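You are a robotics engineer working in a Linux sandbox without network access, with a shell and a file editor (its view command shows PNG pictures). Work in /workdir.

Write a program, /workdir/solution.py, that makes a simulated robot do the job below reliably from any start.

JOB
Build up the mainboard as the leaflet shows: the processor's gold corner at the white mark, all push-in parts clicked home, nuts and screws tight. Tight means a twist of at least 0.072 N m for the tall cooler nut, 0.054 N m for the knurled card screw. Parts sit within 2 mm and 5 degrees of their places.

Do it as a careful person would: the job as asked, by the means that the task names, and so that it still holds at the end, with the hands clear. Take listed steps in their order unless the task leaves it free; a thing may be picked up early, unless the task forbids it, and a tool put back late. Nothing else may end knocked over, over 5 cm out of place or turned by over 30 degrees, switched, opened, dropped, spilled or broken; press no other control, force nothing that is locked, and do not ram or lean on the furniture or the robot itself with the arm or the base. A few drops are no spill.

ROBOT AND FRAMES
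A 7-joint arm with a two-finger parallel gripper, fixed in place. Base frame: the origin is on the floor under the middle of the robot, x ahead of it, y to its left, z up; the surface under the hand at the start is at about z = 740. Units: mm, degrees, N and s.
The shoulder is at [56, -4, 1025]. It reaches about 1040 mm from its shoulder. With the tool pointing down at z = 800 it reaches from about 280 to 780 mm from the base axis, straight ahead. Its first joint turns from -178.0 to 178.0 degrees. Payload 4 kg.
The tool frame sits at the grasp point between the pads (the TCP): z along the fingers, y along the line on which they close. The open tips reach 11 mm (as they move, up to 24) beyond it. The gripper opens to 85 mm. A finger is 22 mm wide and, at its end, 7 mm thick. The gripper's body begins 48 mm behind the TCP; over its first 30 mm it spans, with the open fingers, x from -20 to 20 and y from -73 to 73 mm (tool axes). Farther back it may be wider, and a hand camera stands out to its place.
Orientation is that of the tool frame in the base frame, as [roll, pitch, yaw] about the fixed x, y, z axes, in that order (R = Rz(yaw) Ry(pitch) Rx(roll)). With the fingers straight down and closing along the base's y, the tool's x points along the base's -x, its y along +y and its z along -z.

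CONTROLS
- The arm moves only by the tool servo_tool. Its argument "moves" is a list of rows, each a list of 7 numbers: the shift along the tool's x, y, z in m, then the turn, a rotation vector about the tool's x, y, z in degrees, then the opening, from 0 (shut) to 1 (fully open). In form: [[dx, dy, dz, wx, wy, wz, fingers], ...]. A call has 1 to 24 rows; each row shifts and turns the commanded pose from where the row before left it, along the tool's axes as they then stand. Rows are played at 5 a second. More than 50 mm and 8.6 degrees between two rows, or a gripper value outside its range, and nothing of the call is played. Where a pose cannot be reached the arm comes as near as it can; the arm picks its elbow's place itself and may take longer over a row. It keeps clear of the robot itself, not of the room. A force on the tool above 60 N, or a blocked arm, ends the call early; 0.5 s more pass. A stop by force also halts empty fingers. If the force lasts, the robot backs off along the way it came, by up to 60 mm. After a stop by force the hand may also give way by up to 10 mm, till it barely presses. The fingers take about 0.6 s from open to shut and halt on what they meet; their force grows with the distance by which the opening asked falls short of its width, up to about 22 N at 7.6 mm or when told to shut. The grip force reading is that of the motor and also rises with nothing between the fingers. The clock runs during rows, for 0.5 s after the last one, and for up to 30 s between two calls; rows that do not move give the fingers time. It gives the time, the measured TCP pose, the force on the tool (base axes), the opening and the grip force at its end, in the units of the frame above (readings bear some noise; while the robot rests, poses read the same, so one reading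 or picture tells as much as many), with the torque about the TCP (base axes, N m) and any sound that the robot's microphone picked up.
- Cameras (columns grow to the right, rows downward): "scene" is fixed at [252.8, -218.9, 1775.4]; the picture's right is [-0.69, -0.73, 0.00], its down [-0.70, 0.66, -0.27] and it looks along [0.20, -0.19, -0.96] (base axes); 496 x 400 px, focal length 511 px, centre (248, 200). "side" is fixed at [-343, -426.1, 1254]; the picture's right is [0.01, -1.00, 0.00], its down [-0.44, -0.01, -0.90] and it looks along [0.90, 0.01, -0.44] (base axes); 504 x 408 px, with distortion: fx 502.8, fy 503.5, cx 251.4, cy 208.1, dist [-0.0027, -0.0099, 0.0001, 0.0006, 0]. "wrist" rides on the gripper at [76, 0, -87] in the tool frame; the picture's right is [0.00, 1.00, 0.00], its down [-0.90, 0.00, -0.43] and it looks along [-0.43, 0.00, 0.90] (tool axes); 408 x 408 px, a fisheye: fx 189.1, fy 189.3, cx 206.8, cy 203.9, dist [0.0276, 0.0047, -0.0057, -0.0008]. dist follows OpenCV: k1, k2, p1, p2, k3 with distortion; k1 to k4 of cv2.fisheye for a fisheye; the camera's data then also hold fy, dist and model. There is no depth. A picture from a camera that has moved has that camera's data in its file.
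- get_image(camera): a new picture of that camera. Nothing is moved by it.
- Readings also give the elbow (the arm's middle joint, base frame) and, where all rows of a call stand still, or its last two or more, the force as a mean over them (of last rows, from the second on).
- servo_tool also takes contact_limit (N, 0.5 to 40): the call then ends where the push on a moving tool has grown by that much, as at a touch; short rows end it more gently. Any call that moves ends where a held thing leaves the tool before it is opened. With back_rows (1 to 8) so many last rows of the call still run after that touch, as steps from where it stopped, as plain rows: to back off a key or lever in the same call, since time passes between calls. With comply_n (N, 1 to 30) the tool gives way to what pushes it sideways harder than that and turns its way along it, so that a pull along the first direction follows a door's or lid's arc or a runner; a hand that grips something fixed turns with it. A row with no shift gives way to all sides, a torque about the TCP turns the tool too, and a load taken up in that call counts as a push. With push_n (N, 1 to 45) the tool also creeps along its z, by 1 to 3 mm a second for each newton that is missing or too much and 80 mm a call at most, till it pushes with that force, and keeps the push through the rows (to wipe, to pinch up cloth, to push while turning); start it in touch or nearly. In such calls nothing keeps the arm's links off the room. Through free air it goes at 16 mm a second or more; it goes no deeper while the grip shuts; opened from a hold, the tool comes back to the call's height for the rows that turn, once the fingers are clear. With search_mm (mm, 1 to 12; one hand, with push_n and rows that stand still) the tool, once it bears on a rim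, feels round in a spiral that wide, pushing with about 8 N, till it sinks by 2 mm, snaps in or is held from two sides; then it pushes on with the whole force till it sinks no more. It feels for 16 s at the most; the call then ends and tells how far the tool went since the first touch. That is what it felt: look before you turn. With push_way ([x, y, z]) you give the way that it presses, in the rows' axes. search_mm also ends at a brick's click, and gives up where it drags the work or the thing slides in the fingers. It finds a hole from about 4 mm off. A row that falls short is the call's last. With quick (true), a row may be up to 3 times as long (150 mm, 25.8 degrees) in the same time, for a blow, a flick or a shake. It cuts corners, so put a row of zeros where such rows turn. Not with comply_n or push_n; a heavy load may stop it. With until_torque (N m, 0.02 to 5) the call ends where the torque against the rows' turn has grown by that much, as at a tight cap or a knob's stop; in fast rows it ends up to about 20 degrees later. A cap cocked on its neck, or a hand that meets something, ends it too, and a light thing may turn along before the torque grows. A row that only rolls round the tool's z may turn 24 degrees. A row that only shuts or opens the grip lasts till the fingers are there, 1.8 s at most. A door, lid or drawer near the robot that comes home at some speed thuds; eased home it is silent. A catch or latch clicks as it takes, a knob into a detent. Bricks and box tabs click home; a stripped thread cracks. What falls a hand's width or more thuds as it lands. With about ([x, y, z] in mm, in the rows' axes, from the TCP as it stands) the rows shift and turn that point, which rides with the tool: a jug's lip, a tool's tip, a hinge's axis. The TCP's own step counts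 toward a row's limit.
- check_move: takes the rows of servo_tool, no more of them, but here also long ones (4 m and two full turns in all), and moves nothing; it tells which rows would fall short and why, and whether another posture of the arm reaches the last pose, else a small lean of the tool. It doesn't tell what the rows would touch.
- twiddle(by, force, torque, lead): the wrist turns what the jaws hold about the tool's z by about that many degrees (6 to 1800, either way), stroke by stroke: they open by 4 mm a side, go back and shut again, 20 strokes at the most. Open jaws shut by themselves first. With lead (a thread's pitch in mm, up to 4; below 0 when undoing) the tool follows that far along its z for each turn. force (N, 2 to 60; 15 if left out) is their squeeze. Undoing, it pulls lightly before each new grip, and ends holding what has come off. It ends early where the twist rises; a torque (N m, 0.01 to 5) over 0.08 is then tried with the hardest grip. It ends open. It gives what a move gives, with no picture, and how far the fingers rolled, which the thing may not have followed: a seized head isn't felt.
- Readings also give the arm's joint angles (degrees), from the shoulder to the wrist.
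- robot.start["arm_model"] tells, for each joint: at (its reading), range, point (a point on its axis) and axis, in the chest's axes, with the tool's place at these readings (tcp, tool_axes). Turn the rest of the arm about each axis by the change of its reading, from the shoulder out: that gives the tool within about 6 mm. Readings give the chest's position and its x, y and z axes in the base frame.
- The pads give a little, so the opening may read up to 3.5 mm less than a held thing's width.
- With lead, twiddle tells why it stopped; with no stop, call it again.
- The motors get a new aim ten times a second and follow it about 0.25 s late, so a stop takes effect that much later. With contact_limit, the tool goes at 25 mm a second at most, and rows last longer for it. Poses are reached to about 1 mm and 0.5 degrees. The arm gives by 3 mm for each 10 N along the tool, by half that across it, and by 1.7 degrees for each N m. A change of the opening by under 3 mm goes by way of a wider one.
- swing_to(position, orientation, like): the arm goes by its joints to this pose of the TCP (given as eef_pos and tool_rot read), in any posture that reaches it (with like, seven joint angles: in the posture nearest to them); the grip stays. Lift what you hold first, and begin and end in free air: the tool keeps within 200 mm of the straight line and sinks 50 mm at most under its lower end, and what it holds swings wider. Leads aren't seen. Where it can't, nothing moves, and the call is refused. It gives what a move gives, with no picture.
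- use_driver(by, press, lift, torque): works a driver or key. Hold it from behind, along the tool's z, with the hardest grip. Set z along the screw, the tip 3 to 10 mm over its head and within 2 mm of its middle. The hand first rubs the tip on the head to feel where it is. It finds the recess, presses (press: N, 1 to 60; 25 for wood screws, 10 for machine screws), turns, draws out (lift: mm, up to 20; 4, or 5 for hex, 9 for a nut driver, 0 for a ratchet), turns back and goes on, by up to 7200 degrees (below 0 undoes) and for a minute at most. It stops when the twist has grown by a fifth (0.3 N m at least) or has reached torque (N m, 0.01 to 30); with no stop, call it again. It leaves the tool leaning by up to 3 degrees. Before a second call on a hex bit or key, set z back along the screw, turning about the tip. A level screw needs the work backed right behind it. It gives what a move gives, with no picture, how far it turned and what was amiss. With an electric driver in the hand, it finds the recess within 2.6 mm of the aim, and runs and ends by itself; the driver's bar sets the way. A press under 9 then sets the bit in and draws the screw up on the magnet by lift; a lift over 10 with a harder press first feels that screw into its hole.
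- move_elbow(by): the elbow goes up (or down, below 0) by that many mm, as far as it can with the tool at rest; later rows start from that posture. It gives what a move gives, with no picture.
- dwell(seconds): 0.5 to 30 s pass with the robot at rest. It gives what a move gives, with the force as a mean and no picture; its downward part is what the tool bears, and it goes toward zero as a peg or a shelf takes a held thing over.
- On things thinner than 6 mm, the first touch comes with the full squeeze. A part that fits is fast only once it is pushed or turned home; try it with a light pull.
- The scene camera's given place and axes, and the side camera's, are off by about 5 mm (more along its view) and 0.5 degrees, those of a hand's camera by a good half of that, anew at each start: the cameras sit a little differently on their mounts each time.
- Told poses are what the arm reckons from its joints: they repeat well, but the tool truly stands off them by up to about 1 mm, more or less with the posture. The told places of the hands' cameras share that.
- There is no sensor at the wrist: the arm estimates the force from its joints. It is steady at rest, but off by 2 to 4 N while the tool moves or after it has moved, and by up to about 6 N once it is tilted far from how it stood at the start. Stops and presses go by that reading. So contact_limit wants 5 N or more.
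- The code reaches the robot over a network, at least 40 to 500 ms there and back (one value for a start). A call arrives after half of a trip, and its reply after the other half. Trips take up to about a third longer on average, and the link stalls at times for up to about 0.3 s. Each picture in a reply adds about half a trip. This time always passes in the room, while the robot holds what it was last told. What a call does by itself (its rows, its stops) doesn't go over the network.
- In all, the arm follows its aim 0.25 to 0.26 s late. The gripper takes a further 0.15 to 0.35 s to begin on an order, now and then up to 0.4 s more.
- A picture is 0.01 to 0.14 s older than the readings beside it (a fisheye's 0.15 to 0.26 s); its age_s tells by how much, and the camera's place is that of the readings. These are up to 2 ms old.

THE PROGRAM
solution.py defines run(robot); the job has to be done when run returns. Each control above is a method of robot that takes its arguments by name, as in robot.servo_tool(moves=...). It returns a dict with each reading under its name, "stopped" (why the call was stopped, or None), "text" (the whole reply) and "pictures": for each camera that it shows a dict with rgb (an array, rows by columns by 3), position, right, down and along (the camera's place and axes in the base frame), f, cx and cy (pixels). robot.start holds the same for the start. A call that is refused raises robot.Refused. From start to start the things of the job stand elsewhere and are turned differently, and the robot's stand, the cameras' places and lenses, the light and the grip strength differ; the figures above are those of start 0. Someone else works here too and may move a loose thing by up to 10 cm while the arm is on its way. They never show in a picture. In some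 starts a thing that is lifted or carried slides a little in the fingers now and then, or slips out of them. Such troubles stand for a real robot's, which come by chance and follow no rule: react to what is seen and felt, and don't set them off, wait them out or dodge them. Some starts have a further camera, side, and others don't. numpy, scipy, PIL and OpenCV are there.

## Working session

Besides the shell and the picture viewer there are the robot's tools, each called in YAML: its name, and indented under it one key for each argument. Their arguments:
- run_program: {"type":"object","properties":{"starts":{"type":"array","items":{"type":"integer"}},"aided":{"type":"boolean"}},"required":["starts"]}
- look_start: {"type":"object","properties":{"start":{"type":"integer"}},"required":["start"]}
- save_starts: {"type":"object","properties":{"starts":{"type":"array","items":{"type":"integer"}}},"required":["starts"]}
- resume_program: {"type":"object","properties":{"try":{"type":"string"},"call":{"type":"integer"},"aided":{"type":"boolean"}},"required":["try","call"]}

Start 0 reads:
clock: 0.0
eef_pos: [354.9, -294.9, 1036.4]
tool_rot: [180.0, 0.0, -180.0]
ft_force: [0.0, 0.0, 0.0]
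torque: [0.0, 0.0, 0.0]
grip_width: 85.1
gripper_force: 0.0
joint angles: [-43.4, 15.7, 2.3, 89.8, -0.6, 74.5, -134.2]
elbow: [139.0, -82.0, 1430.1]
chest position: [-0.0, -0.0, 1024.7]
chest axes: [[1.0, -0.0002, 0.0], [0.0002, 1.0, 0.0], [0.0, 0.0, 1.0]]
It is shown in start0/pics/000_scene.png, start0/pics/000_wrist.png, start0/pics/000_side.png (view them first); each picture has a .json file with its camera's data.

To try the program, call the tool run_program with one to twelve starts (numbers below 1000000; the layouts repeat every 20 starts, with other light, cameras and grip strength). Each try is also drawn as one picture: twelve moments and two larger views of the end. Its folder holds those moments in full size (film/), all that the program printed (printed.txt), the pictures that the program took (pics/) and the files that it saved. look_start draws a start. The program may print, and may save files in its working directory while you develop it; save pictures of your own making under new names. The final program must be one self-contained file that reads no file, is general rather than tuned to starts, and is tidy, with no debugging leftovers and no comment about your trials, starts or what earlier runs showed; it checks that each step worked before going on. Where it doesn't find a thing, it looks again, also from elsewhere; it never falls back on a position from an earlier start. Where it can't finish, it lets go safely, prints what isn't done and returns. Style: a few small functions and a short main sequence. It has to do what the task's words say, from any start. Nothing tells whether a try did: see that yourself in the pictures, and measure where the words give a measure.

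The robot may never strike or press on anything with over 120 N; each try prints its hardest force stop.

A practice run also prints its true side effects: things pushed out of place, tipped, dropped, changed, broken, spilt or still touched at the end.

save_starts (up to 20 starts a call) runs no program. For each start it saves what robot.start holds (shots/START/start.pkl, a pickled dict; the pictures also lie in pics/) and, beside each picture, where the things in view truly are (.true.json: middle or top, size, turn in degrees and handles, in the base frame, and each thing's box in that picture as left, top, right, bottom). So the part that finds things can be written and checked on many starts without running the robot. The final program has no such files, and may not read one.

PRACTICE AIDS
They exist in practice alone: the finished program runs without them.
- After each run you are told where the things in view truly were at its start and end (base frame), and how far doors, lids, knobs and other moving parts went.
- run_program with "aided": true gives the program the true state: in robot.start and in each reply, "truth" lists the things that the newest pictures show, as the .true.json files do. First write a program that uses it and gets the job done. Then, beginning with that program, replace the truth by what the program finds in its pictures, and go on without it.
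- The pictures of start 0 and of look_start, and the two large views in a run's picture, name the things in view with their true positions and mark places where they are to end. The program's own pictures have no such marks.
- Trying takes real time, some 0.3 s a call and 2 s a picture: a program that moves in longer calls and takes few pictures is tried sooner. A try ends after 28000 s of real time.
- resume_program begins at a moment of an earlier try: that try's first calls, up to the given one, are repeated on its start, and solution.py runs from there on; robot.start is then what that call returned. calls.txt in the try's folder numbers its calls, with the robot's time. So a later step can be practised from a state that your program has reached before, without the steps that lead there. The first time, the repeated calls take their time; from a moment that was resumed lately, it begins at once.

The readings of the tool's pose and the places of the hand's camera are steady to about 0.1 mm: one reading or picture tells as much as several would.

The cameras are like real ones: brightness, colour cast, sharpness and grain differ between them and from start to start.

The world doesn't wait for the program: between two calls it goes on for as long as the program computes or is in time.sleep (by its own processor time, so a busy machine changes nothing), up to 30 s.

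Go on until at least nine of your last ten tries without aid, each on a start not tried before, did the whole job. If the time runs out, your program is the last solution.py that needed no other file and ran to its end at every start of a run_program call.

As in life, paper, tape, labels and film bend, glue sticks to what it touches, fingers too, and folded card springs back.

```bash
cd /workdir; ls -laR . | head -50; for f in start0/pics/*.json; do echo $f; cat $f; echo; done; nproc; free -g; python3 -c "import cv2, numpy, scipy; print(cv2.__version__, numpy.__version__, scipy.__version__)"; python3 --version
```

```text
.:
total 16
drwxr-xr-x  4 agent agent 4096 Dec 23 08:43 .
drwxr-xr-x 22 root  root  4096 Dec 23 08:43 ..
drwxr-xr-x  2 agent agent 4096 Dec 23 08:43 pics
drwxr-xr-x  3 agent agent 4096 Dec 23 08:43 start0

./pics:
total 8
drwxr-xr-x 2 agent agent 4096 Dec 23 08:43 .
drwxr-xr-x 4 agent agent 4096 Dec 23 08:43 ..

./start0:
total 12
drwxr-xr-x 3 agent agent 4096 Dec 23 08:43 .
drwxr-xr-x 4 agent agent 4096 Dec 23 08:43 ..
drwxr-xr-x 2 agent agent 4096 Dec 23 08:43 pics

./start0/pics:
total 928
drwxr-xr-x 2 agent agent   4096 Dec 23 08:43 .
drwxr-xr-x 3 agent agent   4096 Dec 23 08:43 ..
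-rw-r--r-- 1 agent agent    197 Jan  1  1970 000_scene.json
-rw-r--r-- 1 agent agent 306525 Jan  1  1970 000_scene.png
-rw-r--r-- 1 agent agent    275 Jan  1  1970 000_side.json
-rw-r--r-- 1 agent agent 365300 Jan  1  1970 000_side.png
-rw-r--r-- 1 agent agent    270 Jan  1  1970 000_wrist.json
-rw-r--r-- 1 agent agent 253905 Jan  1  1970 000_wrist.png
start0/pics/000_scene.json
{"position": [252.8, -218.9, 1775.4], "right": [-0.6867, -0.7269, 0.0], "down": [-0.6991, 0.6604, -0.274], "along": [0.1992, -0.1881, -0.9617], "f": 510.8, "cx": 248.0, "cy": 200.0, "age_s": 0.027}
start0/pics/000_side.json
{"position": [-343.0, -426.1, 1254.0], "right": [0.0143, -0.9999, 0.0], "down": [-0.443, -0.0063, -0.8965], "along": [0.8964, 0.0128, -0.443], "f": 502.8, "cx": 251.4, "cy": 208.1, "fy": 503.5, "dist": [-0.0027, -0.0099, 0.0001, 0.0006, 0], "model": "radial", "age_s": 0.018}
start0/pics/000_wrist.json
{"position": [278.4, -294.8, 1122.7], "right": [-0.0007, 1.0, -0.0002], "down": [0.903, 0.0008, 0.4295], "along": [0.4295, 0.0002, -0.903], "f": 189.1, "cx": 206.8, "cy": 203.9, "fy": 189.3, "dist": [0.0276, 0.0047, -0.0057, -0.0008], "model": "fisheye", "age_s": 0.215}
2
               total        used        free      shared  buff/cache   available
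Mem:               3           0           3           0           0           3
Swap:              0           0           0
4.12.0 2.3.5 1.16.1
Python 3.13.15
```

View /workdir/start0/pics/000_scene.png

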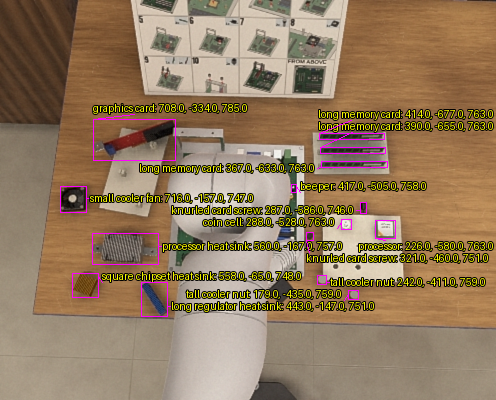

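View /workdir/start0/pics/000_wrist.png

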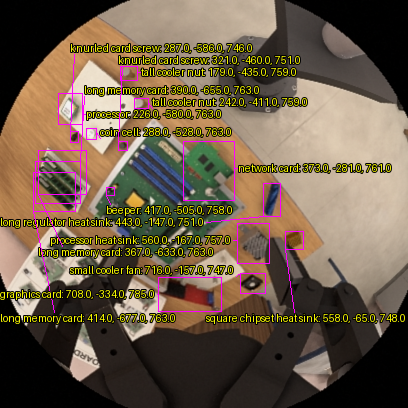

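View /workdir/start0/pics/000_side.png

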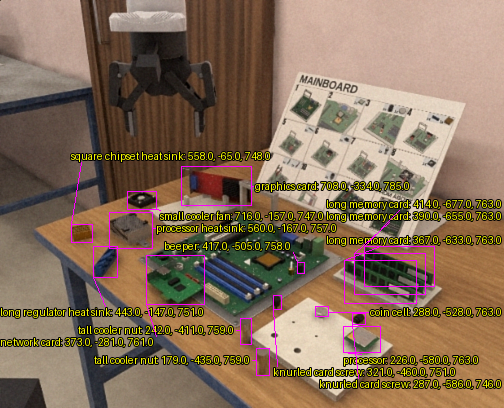

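save_starts:
  starts: [0,1,2,3,4,5,6,7,8,9,10,11,12,13,14,15,16,17,18,19]

```text
shots/0: start.pkl, pics/000_scene.true.json, pics/000_wrist.true.json, pics/000_side.true.json
shots/1: start.pkl, pics/000_scene.true.json, pics/000_wrist.true.json, pics/000_side.true.json
shots/2: start.pkl, pics/000_scene.true.json, pics/000_wrist.true.json, pics/000_side.true.json
shots/3: start.pkl, pics/000_scene.true.json, pics/000_wrist.true.json, pics/000_side.true.json
shots/4: start.pkl, pics/000_scene.true.json, pics/000_wrist.true.json, pics/000_side.true.json
shots/5: start.pkl, pics/000_scene.true.json, pics/000_wrist.true.json, pics/000_side.true.json
shots/6: start.pkl, pics/000_scene.true.json, pics/000_wrist.true.json, pics/000_side.true.json
shots/7: start.pkl, pics/000_scene.true.json, pics/000_wrist.true.json, pics/000_side.true.json
shots/8: start.pkl, pics/000_scene.true.json, pics/000_wrist.true.json, pics/000_side.true.json
shots/9: start.pkl, pics/000_scene.true.json, pics/000_wrist.true.json, pics/000_side.true.json
shots/10: start.pkl, pics/000_scene.true.json, pics/000_wrist.true.json, pics/000_side.true.json
shots/11: start.pkl, pics/000_scene.true.json, pics/000_wrist.true.json, pics/000_side.true.json
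shots/12: start.pkl, pics/000_scene.true.json, pics/000_wrist.true.json, pics/000_side.true.json
shots/13: start.pkl, pics/000_scene.true.json, pics/000_wrist.true.json, pics/000_side.true.json
shots/14: start.pkl, pics/000_scene.true.json, pics/000_wrist.true.json, pics/000_side.true.json
shots/15: start.pkl, pics/000_scene.true.json, pics/000_wrist.true.json, pics/000_side.true.json
shots/16: start.pkl, pics/000_scene.true.json, pics/000_wrist.true.json, pics/000_side.true.json
shots/17: start.pkl, pics/000_scene.true.json, pics/000_wrist.true.json, pics/000_side.true.json
shots/18: start.pkl, pics/000_scene.true.json, pics/000_wrist.true.json, pics/000_side.true.json
shots/19: start.pkl, pics/000_scene.true.json, pics/000_wrist.true.json, pics/000_side.true.json
```

look_start:
  start: 1

```text
clock: 0.0
eef_pos: [276.5, -367.7, 1071.3]
tool_rot: [180.0, 0.0, -180.0]
ft_force: [0.0, 0.0, 0.0]
torque: [0.0, 0.0, 0.0]
grip_width: 85.0
gripper_force: 0.0
joint angles: [-59.0, 16.0, 1.0, 82.9, -0.3, 81.2, -120.1]
elbow: [115.2, -102.0, 1429.0]
chest position: [-0.1, 0.0, 1024.8]
chest axes: [[1.0, -0.0002, 0.0], [0.0002, 1.0, 0.0], [0.0, 0.0, 1.0]]
pictures: runs/002_start1/pics/000_scene.png, runs/002_start1/pics/000_wrist.png, runs/002_start1/pics/000_side.png
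```

```bash
cd /workdir; ls -R shots/0 runs; for f in shots/0/pics/*.true.json; do echo $f; python3 -c "
import json,sys
d=json.load(open('$f'))
if isinstance(d,list):
    for x in d: print(x)
else: print(d)
"; done; python3 -c "
import pickle
d=pickle.load(open('shots/0/start.pkl','rb'))
for k,v in d.items():
    if k=='pictures':
        for c,p in v.items():
            print(c,{a:(b if a!='rgb' else b.shape) for a,b in p.items()})
    else: print(k,v)
"
```

```text
runs:
002_start1

runs/002_start1:
pics

runs/002_start1/pics:
000_scene.json
000_scene.png
000_side.json
000_side.png
000_wrist.json
000_wrist.png

shots/0:
pics
start.pkl

shots/0/pics:
000_scene.json
000_scene.png
000_scene.true.json
000_side.json
000_side.png
000_side.true.json
000_wrist.json
000_wrist.png
000_wrist.true.json
shots/0/pics/000_scene.true.json
{'time_s': 0.0, 'things': [{'name': 'processor', 'centre': [226.0, -580.0, 763.0], 'size': [38.0, 38.0, 5.0], 'yaw': -135.0, 'tilt': 0, 'foot_top_z': [761.0, 766.0], 'box': [375, 220, 395, 238]}, {'name': 'processor heat sink', 'centre': [560.0, -167.0, 757.0], 'size': [132.0, 55.0, 34.0], 'yaw': -136.0, 'tilt': 0, 'foot_top_z': [740.0, 774.0], 'box': [92, 233, 158, 264]}, {'name': 'coin cell', 'centre': [288.0, -528.0, 763.0], 'size': [20.0, 20.0, 3.0], 'yaw': -135.0, 'tilt': 0, 'foot_top_z': [761.0, 764.0], 'box': [341, 219, 351, 229]}, {'name': 'beeper', 'centre': [417.0, -505.0, 758.0], 'size': [12.0, 12.0, 15.0], 'yaw': -15.0, 'tilt': 0, 'foot_top_z': [751.0, 766.0], 'box': [291, 184, 296, 192]}, {'name': 'tall cooler nut', 'centre': [242.0, -411.0, 759.0], 'size': [16.0, 16.0, 38.0], 'yaw': -170.0, 'tilt': 0, 'foot_top_z': [740.0, 778.0], 'box': [317, 275, 326, 284]}, {'name': 'tall cooler nut', 'centre': [179.0, -435.0, 759.0], 'size': [16.0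, 16.0, 38.0], 'yaw': 159.0, 'tilt': 0, 'foot_top_z': [740.0, 778.0], 'box': [348, 290, 358, 299]}, {'name': 'small cooler fan', 'centre': [716.0, -157.0, 747.0], 'size': [50.0, 50.0, 15.0], 'yaw': 141.0, 'tilt': 0, 'foot_top_z': [740.0, 755.0], 'box': [60, 186, 86, 212]}, {'name': 'square chipset heat sink', 'centre': [558.0, -65.0, 748.0], 'size': [35.0, 35.0, 17.0], 'yaw': -154.0, 'tilt': 0, 'foot_top_z': [740.0, 757.0], 'box': [72, 273, 98, 297]}, {'name': 'long regulator heat sink', 'centre': [443.0, -147.0, 751.0], 'size': [70.0, 14.0, 22.0], 'yaw': -8.0, 'tilt': 0, 'foot_top_z': [740.0, 762.0], 'box': [141, 282, 167, 316]}, {'name': 'long memory card', 'centre': [367.0, -633.0, 763.0], 'size': [133.0, 4.0, 30.0], 'yaw': -133.0, 'tilt': 0, 'foot_top_z': [748.0, 778.0], 'box': [321, 161, 387, 167]}, {'name': 'long memory card', 'centre': [390.0, -655.0, 763.0], 'size': [133.0, 4.0, 30.0], 'yaw': -133.0, 'tilt': 0, 'foot_top_z': [748.0, 778.0], 'box': [320, 147, 385, 153]}, {'name': 'long memory card', 'centre': [414.0, -677.0, 763.0], 'size': [133.0, 4.0, 30.0], 'yaw': -133.0, 'tilt': 0, 'foot_top_z': [748.0, 778.0], 'box': [319, 133, 384, 139]}, {'name': 'graphics card', 'centre': [708.0, -334.0, 785.0], 'size': [18.0, 167.0, 74.0], 'yaw': -22.0, 'tilt': 0, 'foot_top_z': [748.0, 821.0], 'box': [93, 119, 175, 160]}, {'name': 'knurled card screw', 'centre': [321.0, -460.0, 751.0], 'size': [13.0, 13.0, 22.0], 'yaw': -151.0, 'tilt': 0, 'foot_top_z': [740.0, 762.0], 'box': [306, 232, 313, 240]}, {'name': 'network card', 'centre': [373.0, -281.0, 761.0], 'size': [18.0, 107.0, 74.0], 'yaw': -68.0, 'tilt': 86, 'foot_top_z': [748.0, 774.0]}, {'name': 'knurled card screw', 'centre': [287.0, -586.0, 746.0], 'size': [13.0, 13.0, 22.0], 'yaw': 45.0, 'tilt': 90, 'foot_top_z': [739.0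, 754.0], 'box': [360, 202, 366, 213]}]}
shots/0/pics/000_side.true.json
{'time_s': 0.0, 'things': [{'name': 'processor', 'centre': [226.0, -580.0, 763.0], 'size': [38.0, 38.0, 5.0], 'yaw': -135.0, 'tilt': 0, 'foot_top_z': [761.0, 766.0], 'box': [343, 326, 380, 352]}, {'name': 'processor heat sink', 'centre': [560.0, -167.0, 757.0], 'size': [132.0, 55.0, 34.0], 'yaw': -136.0, 'tilt': 0, 'foot_top_z': [740.0, 774.0], 'box': [109, 212, 152, 248]}, {'name': 'coin cell', 'centre': [288.0, -528.0, 763.0], 'size': [20.0, 20.0, 3.0], 'yaw': -135.0, 'tilt': 0, 'foot_top_z': [761.0, 764.0], 'box': [315, 306, 328, 316]}, {'name': 'beeper', 'centre': [417.0, -505.0, 758.0], 'size': [12.0, 12.0, 15.0], 'yaw': -15.0, 'tilt': 0, 'foot_top_z': [751.0, 766.0], 'box': [297, 262, 304, 273]}, {'name': 'tall cooler nut', 'centre': [242.0, -411.0, 759.0], 'size': [16.0, 16.0, 38.0], 'yaw': -170.0, 'tilt': 0, 'foot_top_z': [740.0, 778.0], 'box': [240, 318, 251, 344]}, {'name': 'tall cooler nut', 'centre': [179.0, -435.0, 759.0], 'size': [16.0, 16.0, 38.0], 'yaw': 159.0, 'tilt': 0, 'foot_top_z': [740.0, 778.0], 'box': [256, 348, 269, 375]}, {'name': 'small cooler fan', 'centre': [716.0, -157.0, 747.0], 'size': [50.0, 50.0, 15.0], 'yaw': 141.0, 'tilt': 0, 'foot_top_z': [740.0, 755.0], 'box': [127, 191, 156, 209]}, {'name': 'square chipset heat sink', 'centre': [558.0, -65.0, 748.0], 'size': [35.0, 35.0, 17.0], 'yaw': -154.0, 'tilt': 0, 'foot_top_z': [740.0, 757.0], 'box': [71, 224, 92, 242]}, {'name': 'long regulator heat sink', 'centre': [443.0, -147.0, 751.0], 'size': [70.0, 14.0, 22.0], 'yaw': -8.0, 'tilt': 0, 'foot_top_z': [740.0, 762.0], 'box': [93, 246, 117, 277]}, {'name': 'long memory card', 'centre': [367.0, -633.0, 763.0], 'size': [133.0, 4.0, 30.0], 'yaw': -133.0, 'tilt': 0, 'foot_top_z':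 [748.0, 778.0], 'box': [344, 260, 416, 303]}, {'name': 'long memory card', 'centre': [390.0, -655.0, 763.0], 'size': [133.0, 4.0, 30.0], 'yaw': -133.0, 'tilt': 0, 'foot_top_z': [748.0, 778.0], 'box': [354, 253, 425, 294]}, {'name': 'long memory card', 'centre': [414.0, -677.0, 763.0], 'size': [133.0, 4.0, 30.0], 'yaw': -133.0, 'tilt': 0, 'foot_top_z': [748.0, 778.0], 'box': [364, 246, 434, 286]}, {'name': 'graphics card', 'centre': [708.0, -334.0, 785.0], 'size': [18.0, 167.0, 74.0], 'yaw': -22.0, 'tilt': 0, 'foot_top_z': [748.0, 821.0], 'box': [181, 166, 251, 205]}, {'name': 'knurled card screw', 'centre': [321.0, -460.0, 751.0], 'size': [13.0, 13.0, 22.0], 'yaw': -151.0, 'tilt': 0, 'foot_top_z': [740.0, 762.0], 'box': [273, 295, 281, 309]}, {'name': 'network card', 'centre': [373.0, -281.0, 761.0], 'size': [18.0, 107.0, 74.0], 'yaw': -68.0, 'tilt': 86, 'foot_top_z': [748.0, 774.0], 'box': [146, 255, 204, 304]}, {'name': 'knurled card screw', 'centre': [287.0, -586.0, 746.0], 'size': [13.0, 13.0, 22.0], 'yaw': 45.0, 'tilt': 90, 'foot_top_z': [739.0, 754.0], 'box': [352, 313, 365, 324]}]}
shots/0/pics/000_wrist.true.json
{'time_s': 0.0, 'things': [{'name': 'processor', 'centre': [226.0, -580.0, 763.0], 'size': [38.0, 38.0, 5.0], 'yaw': -135.0, 'tilt': 0, 'foot_top_z': [761.0, 766.0], 'box': [58, 93, 82, 124]}, {'name': 'processor heat sink', 'centre': [560.0, -167.0, 757.0], 'size': [132.0, 55.0, 34.0], 'yaw': -136.0, 'tilt': 0, 'foot_top_z': [740.0, 774.0], 'box': [237, 223, 269, 263]}, {'name': 'coin cell', 'centre': [288.0, -528.0, 763.0], 'size': [20.0, 20.0, 3.0], 'yaw': -135.0, 'tilt': 0, 'foot_top_z': [761.0, 764.0], 'box': [86, 128, 96, 139]}, {'name': 'beeper', 'centre': [417.0, -505.0, 758.0], 'size': [12.0, 12.0, 15.0], 'yaw': -15.0, 'tilt': 0, 'foot_top_z':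 [751.0, 766.0], 'box': [106, 187, 114, 195]}, {'name': 'tall cooler nut', 'centre': [242.0, -411.0, 759.0], 'size': [16.0, 16.0, 38.0], 'yaw': -170.0, 'tilt': 0, 'foot_top_z': [740.0, 778.0], 'box': [134, 98, 148, 108]}, {'name': 'tall cooler nut', 'centre': [179.0, -435.0, 759.0], 'size': [16.0, 16.0, 38.0], 'yaw': 159.0, 'tilt': 0, 'foot_top_z': [740.0, 778.0], 'box': [120, 66, 137, 80]}, {'name': 'small cooler fan', 'centre': [716.0, -157.0, 747.0], 'size': [50.0, 50.0, 15.0], 'yaw': 141.0, 'tilt': 0, 'foot_top_z': [740.0, 755.0], 'box': [240, 273, 265, 293]}, {'name': 'square chipset heat sink', 'centre': [558.0, -65.0, 748.0], 'size': [35.0, 35.0, 17.0], 'yaw': -154.0, 'tilt': 0, 'foot_top_z': [740.0, 757.0], 'box': [285, 231, 303, 249]}, {'name': 'long regulator heat sink', 'centre': [443.0, -147.0, 751.0], 'size': [70.0, 14.0, 22.0], 'yaw': -8.0, 'tilt': 0, 'foot_top_z': [740.0, 762.0], 'box': [263, 183, 280, 216]}, {'name': 'long memory card', 'centre': [367.0, -633.0, 763.0], 'size': [133.0, 4.0, 30.0], 'yaw': -133.0, 'tilt': 0, 'foot_top_z': [748.0, 778.0], 'box': [38, 150, 86, 194]}, {'name': 'long memory card', 'centre': [390.0, -655.0, 763.0], 'size': [133.0, 4.0, 30.0], 'yaw': -133.0, 'tilt': 0, 'foot_top_z': [748.0, 778.0], 'box': [35, 161, 80, 203]}, {'name': 'long memory card', 'centre': [414.0, -677.0, 763.0], 'size': [133.0, 4.0, 30.0], 'yaw': -133.0, 'tilt': 0, 'foot_top_z': [748.0, 778.0], 'box': [33, 172, 75, 211]}, {'name': 'graphics card', 'centre': [708.0, -334.0, 785.0], 'size': [18.0, 167.0, 74.0], 'yaw': -22.0, 'tilt': 0, 'foot_top_z': [748.0, 821.0], 'box': [158, 277, 221, 311]}, {'name': 'knurled card screw', 'centre': [321.0, -460.0, 751.0], 'size': [13.0, 13.0, 22.0], 'yaw': -151.0, 'tilt': 0, 'foot_top_z': [740.0, 762.0], 'box': [118, 141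, 127, 150]}, {'name': 'network card', 'centre': [373.0, -281.0, 761.0], 'size': [18.0, 107.0, 74.0], 'yaw': -68.0, 'tilt': 86, 'foot_top_z': [748.0, 774.0], 'box': [183, 141, 234, 200]}, {'name': 'knurled card screw', 'centre': [287.0, -586.0, 746.0], 'size': [13.0, 13.0, 22.0], 'yaw': 45.0, 'tilt': 90, 'foot_top_z': [739.0, 754.0], 'box': [70, 131, 78, 142]}]}
stopped None
text clock: 0.0
eef_pos: [354.9, -294.9, 1036.4]
tool_rot: [180.0, 0.0, -180.0]
ft_force: [0.0, 0.0, 0.0]
torque: [0.0, 0.0, 0.0]
grip_width: 85.1
gripper_force: 0.0
joint angles: [-43.4, 15.7, 2.3, 89.8, -0.6, 74.5, -134.2]
elbow: [139.0, -82.0, 1430.1]
chest position: [-0.0, -0.0, 1024.7]
chest axes: [[1.0, -0.0002, 0.0], [0.0002, 1.0, 0.0], [0.0, 0.0, 1.0]]
clock 0.0
eef_pos [354.9, -294.9, 1036.4]
tool_rot [180.0, 0.0, -180.0]
ft_force [0.0, 0.0, 0.0]
torque [0.0, 0.0, 0.0]
grip_width 85.1
gripper_force 0.0
joint angles [-43.4, 15.7, 2.3, 89.8, -0.6, 74.5, -134.2]
elbow [139.0, -82.0, 1430.1]
chest position [-0.0, -0.0, 1024.7]
chest axes [[1.0, -0.0002, 0.0], [0.0002, 1.0, 0.0], [0.0, 0.0, 1.0]]
scene {'position': array([ 252.8, -218.9, 1775.4]), 'right': array([-0.6867, -0.7269,  0.    ]), 'down': array([-0.6991,  0.6604, -0.274 ]), 'along': array([ 0.1992, -0.1881, -0.9617]), 'f': 510.8, 'cx': 248.0, 'cy': 200.0, 'age_s': 0.027, 'rgb': (400, 496, 3)}
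wrist {'position': array([ 278.4, -294.8, 1122.7]), 'right': array([-7.e-04,  1.e+00, -2.e-04]), 'down': array([9.030e-01, 8.000e-04, 4.295e-01]), 'along': array([ 4.295e-01,  2.000e-04, -9.030e-01]), 'f': 189.1, 'cx': 206.8, 'cy': 203.9, 'fy': 189.3, 'dist': array([ 0.0276,  0.0047, -0.0057, -0.0008]), 'model': 'fisheye', 'age_s': 0.215, 'rgb': (408, 408, 3)}
side {'position': array([-343. , -426.1, 1254. ]), 'right': array([ 0.0143, -0.9999,  0.    ]), 'down': array([-0.443 , -0.0063, -0.8965]), 'along': array([ 0.8964,  0.0128, -0.443 ]), 'f': 502.8, 'cx': 251.4, 'cy': 208.1, 'fy': 503.5, 'dist': array([-0.0027, -0.0099,  0.0001,  0.0006,  0.    ]), 'model': 'radial', 'age_s': 0.018, 'rgb': (408, 504, 3)}
arm_model {'at': [-43.42, 15.66, 2.29, 89.84, -0.6, 74.5, -134.22], 'range': [[-175.0, 175.0], [-126.0, 126.0], [-175.0, 175.0], [2.0, 145.0], [-175.0, 175.0], [-117.0, 117.0], [-175.0, 175.0]], 'point': [[60.0, 0.0, -128.4], [56.3, -3.9, 0.0], [93.2, -47.6, 202.6], [139.0, -82.2, 405.1], [283.6, -221.7, 349.3], [354.9, -294.7, 321.0], [355.0, -294.7, 153.6]], 'axis': [[0.0, 0.0, 1.0], [0.6873, 0.7264, 0.0], [-0.1961, 0.1856, -0.9629], [0.7147, 0.6994, -0.0108], [-0.6719, 0.6908, 0.2671], [0.7167, 0.6974, -0.0006], [0.0003, 0.0006, 1.0]], 'slides': [False, False, False, False, False, False, False], 'tcp': [354.9, -294.8, 11.5], 'tool_axes': [[-1.0, 0.0001, 0.0003], [0.0001, 1.0, -0.0006], [-0.0003, -0.0006, -1.0]]}
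```

View /workdir/runs/002_start1/pics/000_scene.png

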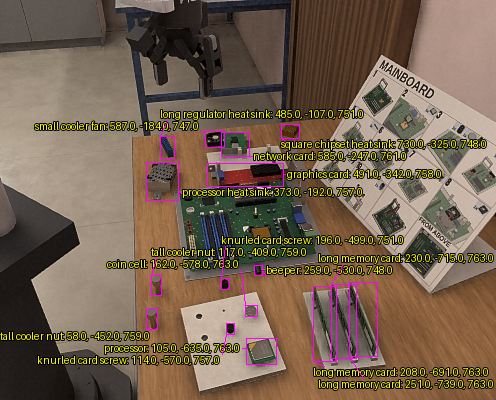

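View /workdir/runs/002_start1/pics/000_side.png

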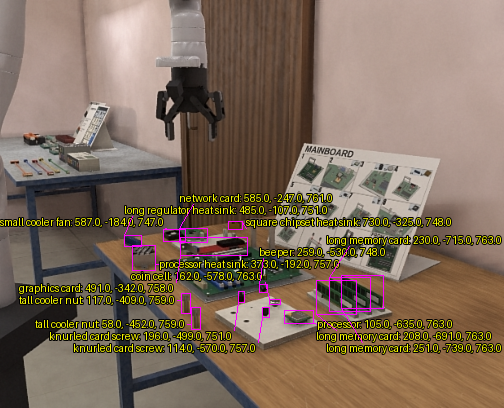

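```bash
cd /workdir; mkdir -p w; cat > w/sheet.py <<'E'
import pickle, numpy as np, cv2
for cam in ['scene','side','wrist']:
    for g in range(0,20,6):
        ims=[]
        for s in range(g,g+6):
            im=np.zeros((408,504,3),np.uint8)
            if s<20:
                d=pickle.load(open(f'shots/{s}/start.pkl','rb'))
                if cam in d['pictures']:
                    r=d['pictures'][cam]['rgb']; im[:r.shape[0],:r.shape[1]]=r[:408,:504,::-1]
                cv2.putText(im,str(s),(5,20),0,0.7,(0,255,255),2)
            ims.append(im)
        cv2.imwrite(f'w/sheet_{cam}_{g}.png',np.vstack([np.hstack(ims[:3]),np.hstack(ims[3:])]))
E
python3 w/sheet.py; cat > w/lst.py <<'E'
import pickle, json, glob, numpy as np
for s in range(20):
    d=pickle.load(open(f'shots/{s}/start.pkl','rb'))
    print('==',s,d['eef_pos'],d['tool_rot'],d['chest position'],{c:(p['position'].round().tolist(),p['rgb'].shape[:2],p['f'],p.get('model')) for c,p in d['pictures'].items()})
E
python3 w/lst.py
```

```text
== 0 [354.9, -294.9, 1036.4] [180.0, 0.0, -180.0] [-0.0, -0.0, 1024.7] {'scene': ([253.0, -219.0, 1775.0], (400, 496), 510.8, None), 'wrist': ([278.0, -295.0, 1123.0], (408, 408), 189.1, 'fisheye'), 'side': ([-343.0, -426.0, 1254.0], (408, 504), 502.8, 'radial')}
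== 1 [276.5, -367.7, 1071.3] [180.0, 0.0, -180.0] [-0.1, 0.0, 1024.8] {'scene': ([-282.0, -877.0, 1428.0], (400, 496), 498.5, None), 'wrist': ([200.0, -368.0, 1158.0], (408, 408), 189.1, 'fisheye'), 'side': ([-832.0, -798.0, 1196.0], (408, 504), 551.0, 'radial')}
== 2 [65.2, -370.0, 1116.0] [-180.0, 0.0, 179.9] [0.1, 0.1, 1024.7] {'scene': ([274.0, -140.0, 1836.0], (400, 496), 440.3, None), 'wrist': ([-11.0, -370.0, 1202.0], (408, 408), 189.1, 'fisheye'), 'side': ([-528.0, -721.0, 1130.0], (408, 504), 483.9, 'radial')}
== 3 [372.9, -269.0, 1036.5] [-180.0, 0.0, 180.0] [-0.2, 0.0, 1024.7] {'scene': ([27.0, -371.0, 1780.0], (400, 496), 451.4, None), 'wrist': ([297.0, -269.0, 1120.0], (408, 408), 189.1, 'fisheye'), 'side': ([-515.0, -748.0, 1095.0], (408, 504), 497.0, 'radial')}
== 4 [-149.4, -344.9, 1086.4] [179.8, 0.0, 179.9] [0.0, 0.0, 1024.8] {'scene': ([-82.0, -240.0, 1796.0], (400, 496), 502.3, None), 'wrist': ([-226.0, -345.0, 1172.0], (408, 408), 189.1, 'fisheye'), 'side': ([-438.0, -1017.0, 1218.0], (408, 504), 447.8, 'radial')}
== 5 [518.1, -164.5, 1031.5] [180.0, 0.0, 180.0] [-0.0, -0.1, 1024.7] {'scene': ([-76.0, -277.0, 1781.0], (400, 496), 480.4, None), 'wrist': ([442.0, -165.0, 1118.0], (408, 408), 189.1, 'fisheye'), 'side': ([782.0, 465.0, 1170.0], (408, 504), 541.2, 'radial')}
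== 6 [447.5, -55.7, 1039.4] [-179.9, 0.0, -180.0] [-0.0, 0.1, 1024.7] {'scene': ([91.0, -277.0, 1801.0], (400, 496), 464.1, None), 'wrist': ([372.0, -56.0, 1125.0], (408, 408), 189.1, 'fisheye'), 'side': ([-254.0, -1000.0, 1245.0], (408, 504), 503.1, 'radial')}
== 7 [430.3, -89.1, 1093.1] [180.0, 0.0, -180.0] [0.1, -0.0, 1024.7] {'scene': ([363.0, -137.0, 1803.0], (400, 496), 453.5, None), 'wrist': ([354.0, -89.0, 1179.0], (408, 408), 189.1, 'fisheye'), 'side': ([-459.0, -473.0, 1186.0], (408, 504), 509.0, 'radial')}
== 8 [497.3, -188.5, 1051.9] [179.9, 0.1, -179.9] [0.1, 0.1, 1024.8] {'scene': ([-486.0, -420.0, 1456.0], (400, 496), 482.8, None), 'wrist': ([421.0, -188.0, 1138.0], (408, 408), 189.1, 'fisheye'), 'side': ([-796.0, -963.0, 1255.0], (408, 504), 551.0, 'radial')}
== 9 [446.9, -109.1, 1069.4] [-180.0, 0.1, -180.0] [0.2, 0.0, 1024.7] {'scene': ([127.0, -210.0, 1798.0], (400, 496), 448.7, None), 'wrist': ([370.0, -109.0, 1156.0], (408, 408), 189.1, 'fisheye'), 'side': ([-551.0, -636.0, 1145.0], (408, 504), 494.4, 'radial')}
== 10 [445.2, -284.4, 1037.4] [-180.0, 0.0, 180.0] [-0.2, -0.1, 1025.0] {'scene': ([47.0, -382.0, 1746.0], (400, 496), 429.8, None), 'wrist': ([369.0, -284.0, 1124.0], (408, 408), 189.1, 'fisheye'), 'side': ([-442.0, -283.0, 1209.0], (408, 504), 519.1, 'radial')}
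== 11 [400.0, -226.4, 1122.8] [-180.0, 0.0, 180.0] [-0.1, -0.0, 1024.9] {'scene': ([-459.0, -304.0, 1438.0], (400, 496), 535.3, None), 'wrist': ([323.0, -226.0, 1209.0], (408, 408), 189.1, 'fisheye'), 'side': ([-374.0, -869.0, 1077.0], (408, 504), 401.4, 'radial')}
== 12 [270.7, -373.9, 1078.4] [180.0, 0.0, -180.0] [0.1, 0.0, 1024.7] {'scene': ([548.0, -684.0, 1733.0], (400, 496), 500.4, None), 'wrist': ([194.0, -374.0, 1165.0], (408, 408), 189.1, 'fisheye'), 'side': ([-458.0, -652.0, 1149.0], (408, 504), 474.5, 'radial')}
== 13 [461.8, -56.0, 1060.3] [-180.0, 0.0, -180.0] [-0.2, 0.0, 1024.8] {'scene': ([162.0, -251.0, 1765.0], (400, 496), 419.3, None), 'wrist': ([386.0, -56.0, 1146.0], (408, 408), 189.1, 'fisheye'), 'side': ([-385.0, -543.0, 1099.0], (408, 504), 437.5, 'radial')}
== 14 [379.2, -254.8, 1117.8] [-180.0, -0.1, -179.9] [-0.1, 0.0, 1025.0] {'scene': ([318.0, -507.0, 1839.0], (400, 496), 460.1, None), 'wrist': ([303.0, -255.0, 1204.0], (408, 408), 189.1, 'fisheye'), 'side': ([-515.0, -570.0, 1217.0], (408, 504), 547.4, 'radial')}
== 15 [52.8, -436.9, 1068.0] [-180.0, 0.0, 179.9] [-0.0, -0.1, 1025.1] {'scene': ([156.0, -345.0, 1800.0], (400, 496), 447.6, None), 'wrist': ([-24.0, -437.0, 1154.0], (408, 408), 189.1, 'fisheye'), 'side': ([-849.0, -526.0, 1337.0], (408, 504), 551.0, 'radial')}
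== 16 [321.0, -346.0, 1101.5] [-180.0, 0.0, -180.0] [-0.1, -0.0, 1024.9] {'scene': ([444.0, -622.0, 1799.0], (400, 496), 485.5, None), 'wrist': ([245.0, -346.0, 1187.0], (408, 408), 189.1, 'fisheye'), 'side': ([-524.0, -593.0, 1176.0], (408, 504), 505.6, 'radial')}
== 17 [85.0, -476.1, 1038.5] [-179.9, 0.0, 179.9] [-0.1, -0.0, 1024.8] {'scene': ([292.0, -282.0, 1845.0], (400, 496), 549.5, None), 'wrist': ([8.0, -476.0, 1124.0], (408, 408), 189.1, 'fisheye'), 'side': ([-478.0, -274.0, 1232.0], (408, 504), 521.3, 'radial')}
== 18 [225.8, -400.8, 1051.4] [-180.0, 0.1, 180.0] [0.1, -0.1, 1024.7] {'scene': ([526.0, -576.0, 1778.0], (400, 496), 497.2, None), 'wrist': ([150.0, -401.0, 1137.0], (408, 408), 189.1, 'fisheye'), 'side': ([-705.0, -1006.0, 1237.0], (408, 504), 551.0, 'radial')}
== 19 [86.6, -366.1, 1089.5] [179.9, 0.1, -180.0] [0.1, 0.1, 1025.1] {'scene': ([148.0, -151.0, 1860.0], (400, 496), 540.8, None), 'wrist': ([10.0, -366.0, 1175.0], (408, 408), 189.1, 'fisheye'), 'side': ([-531.0, -250.0, 1160.0], (408, 504), 535.5, 'radial')}
```

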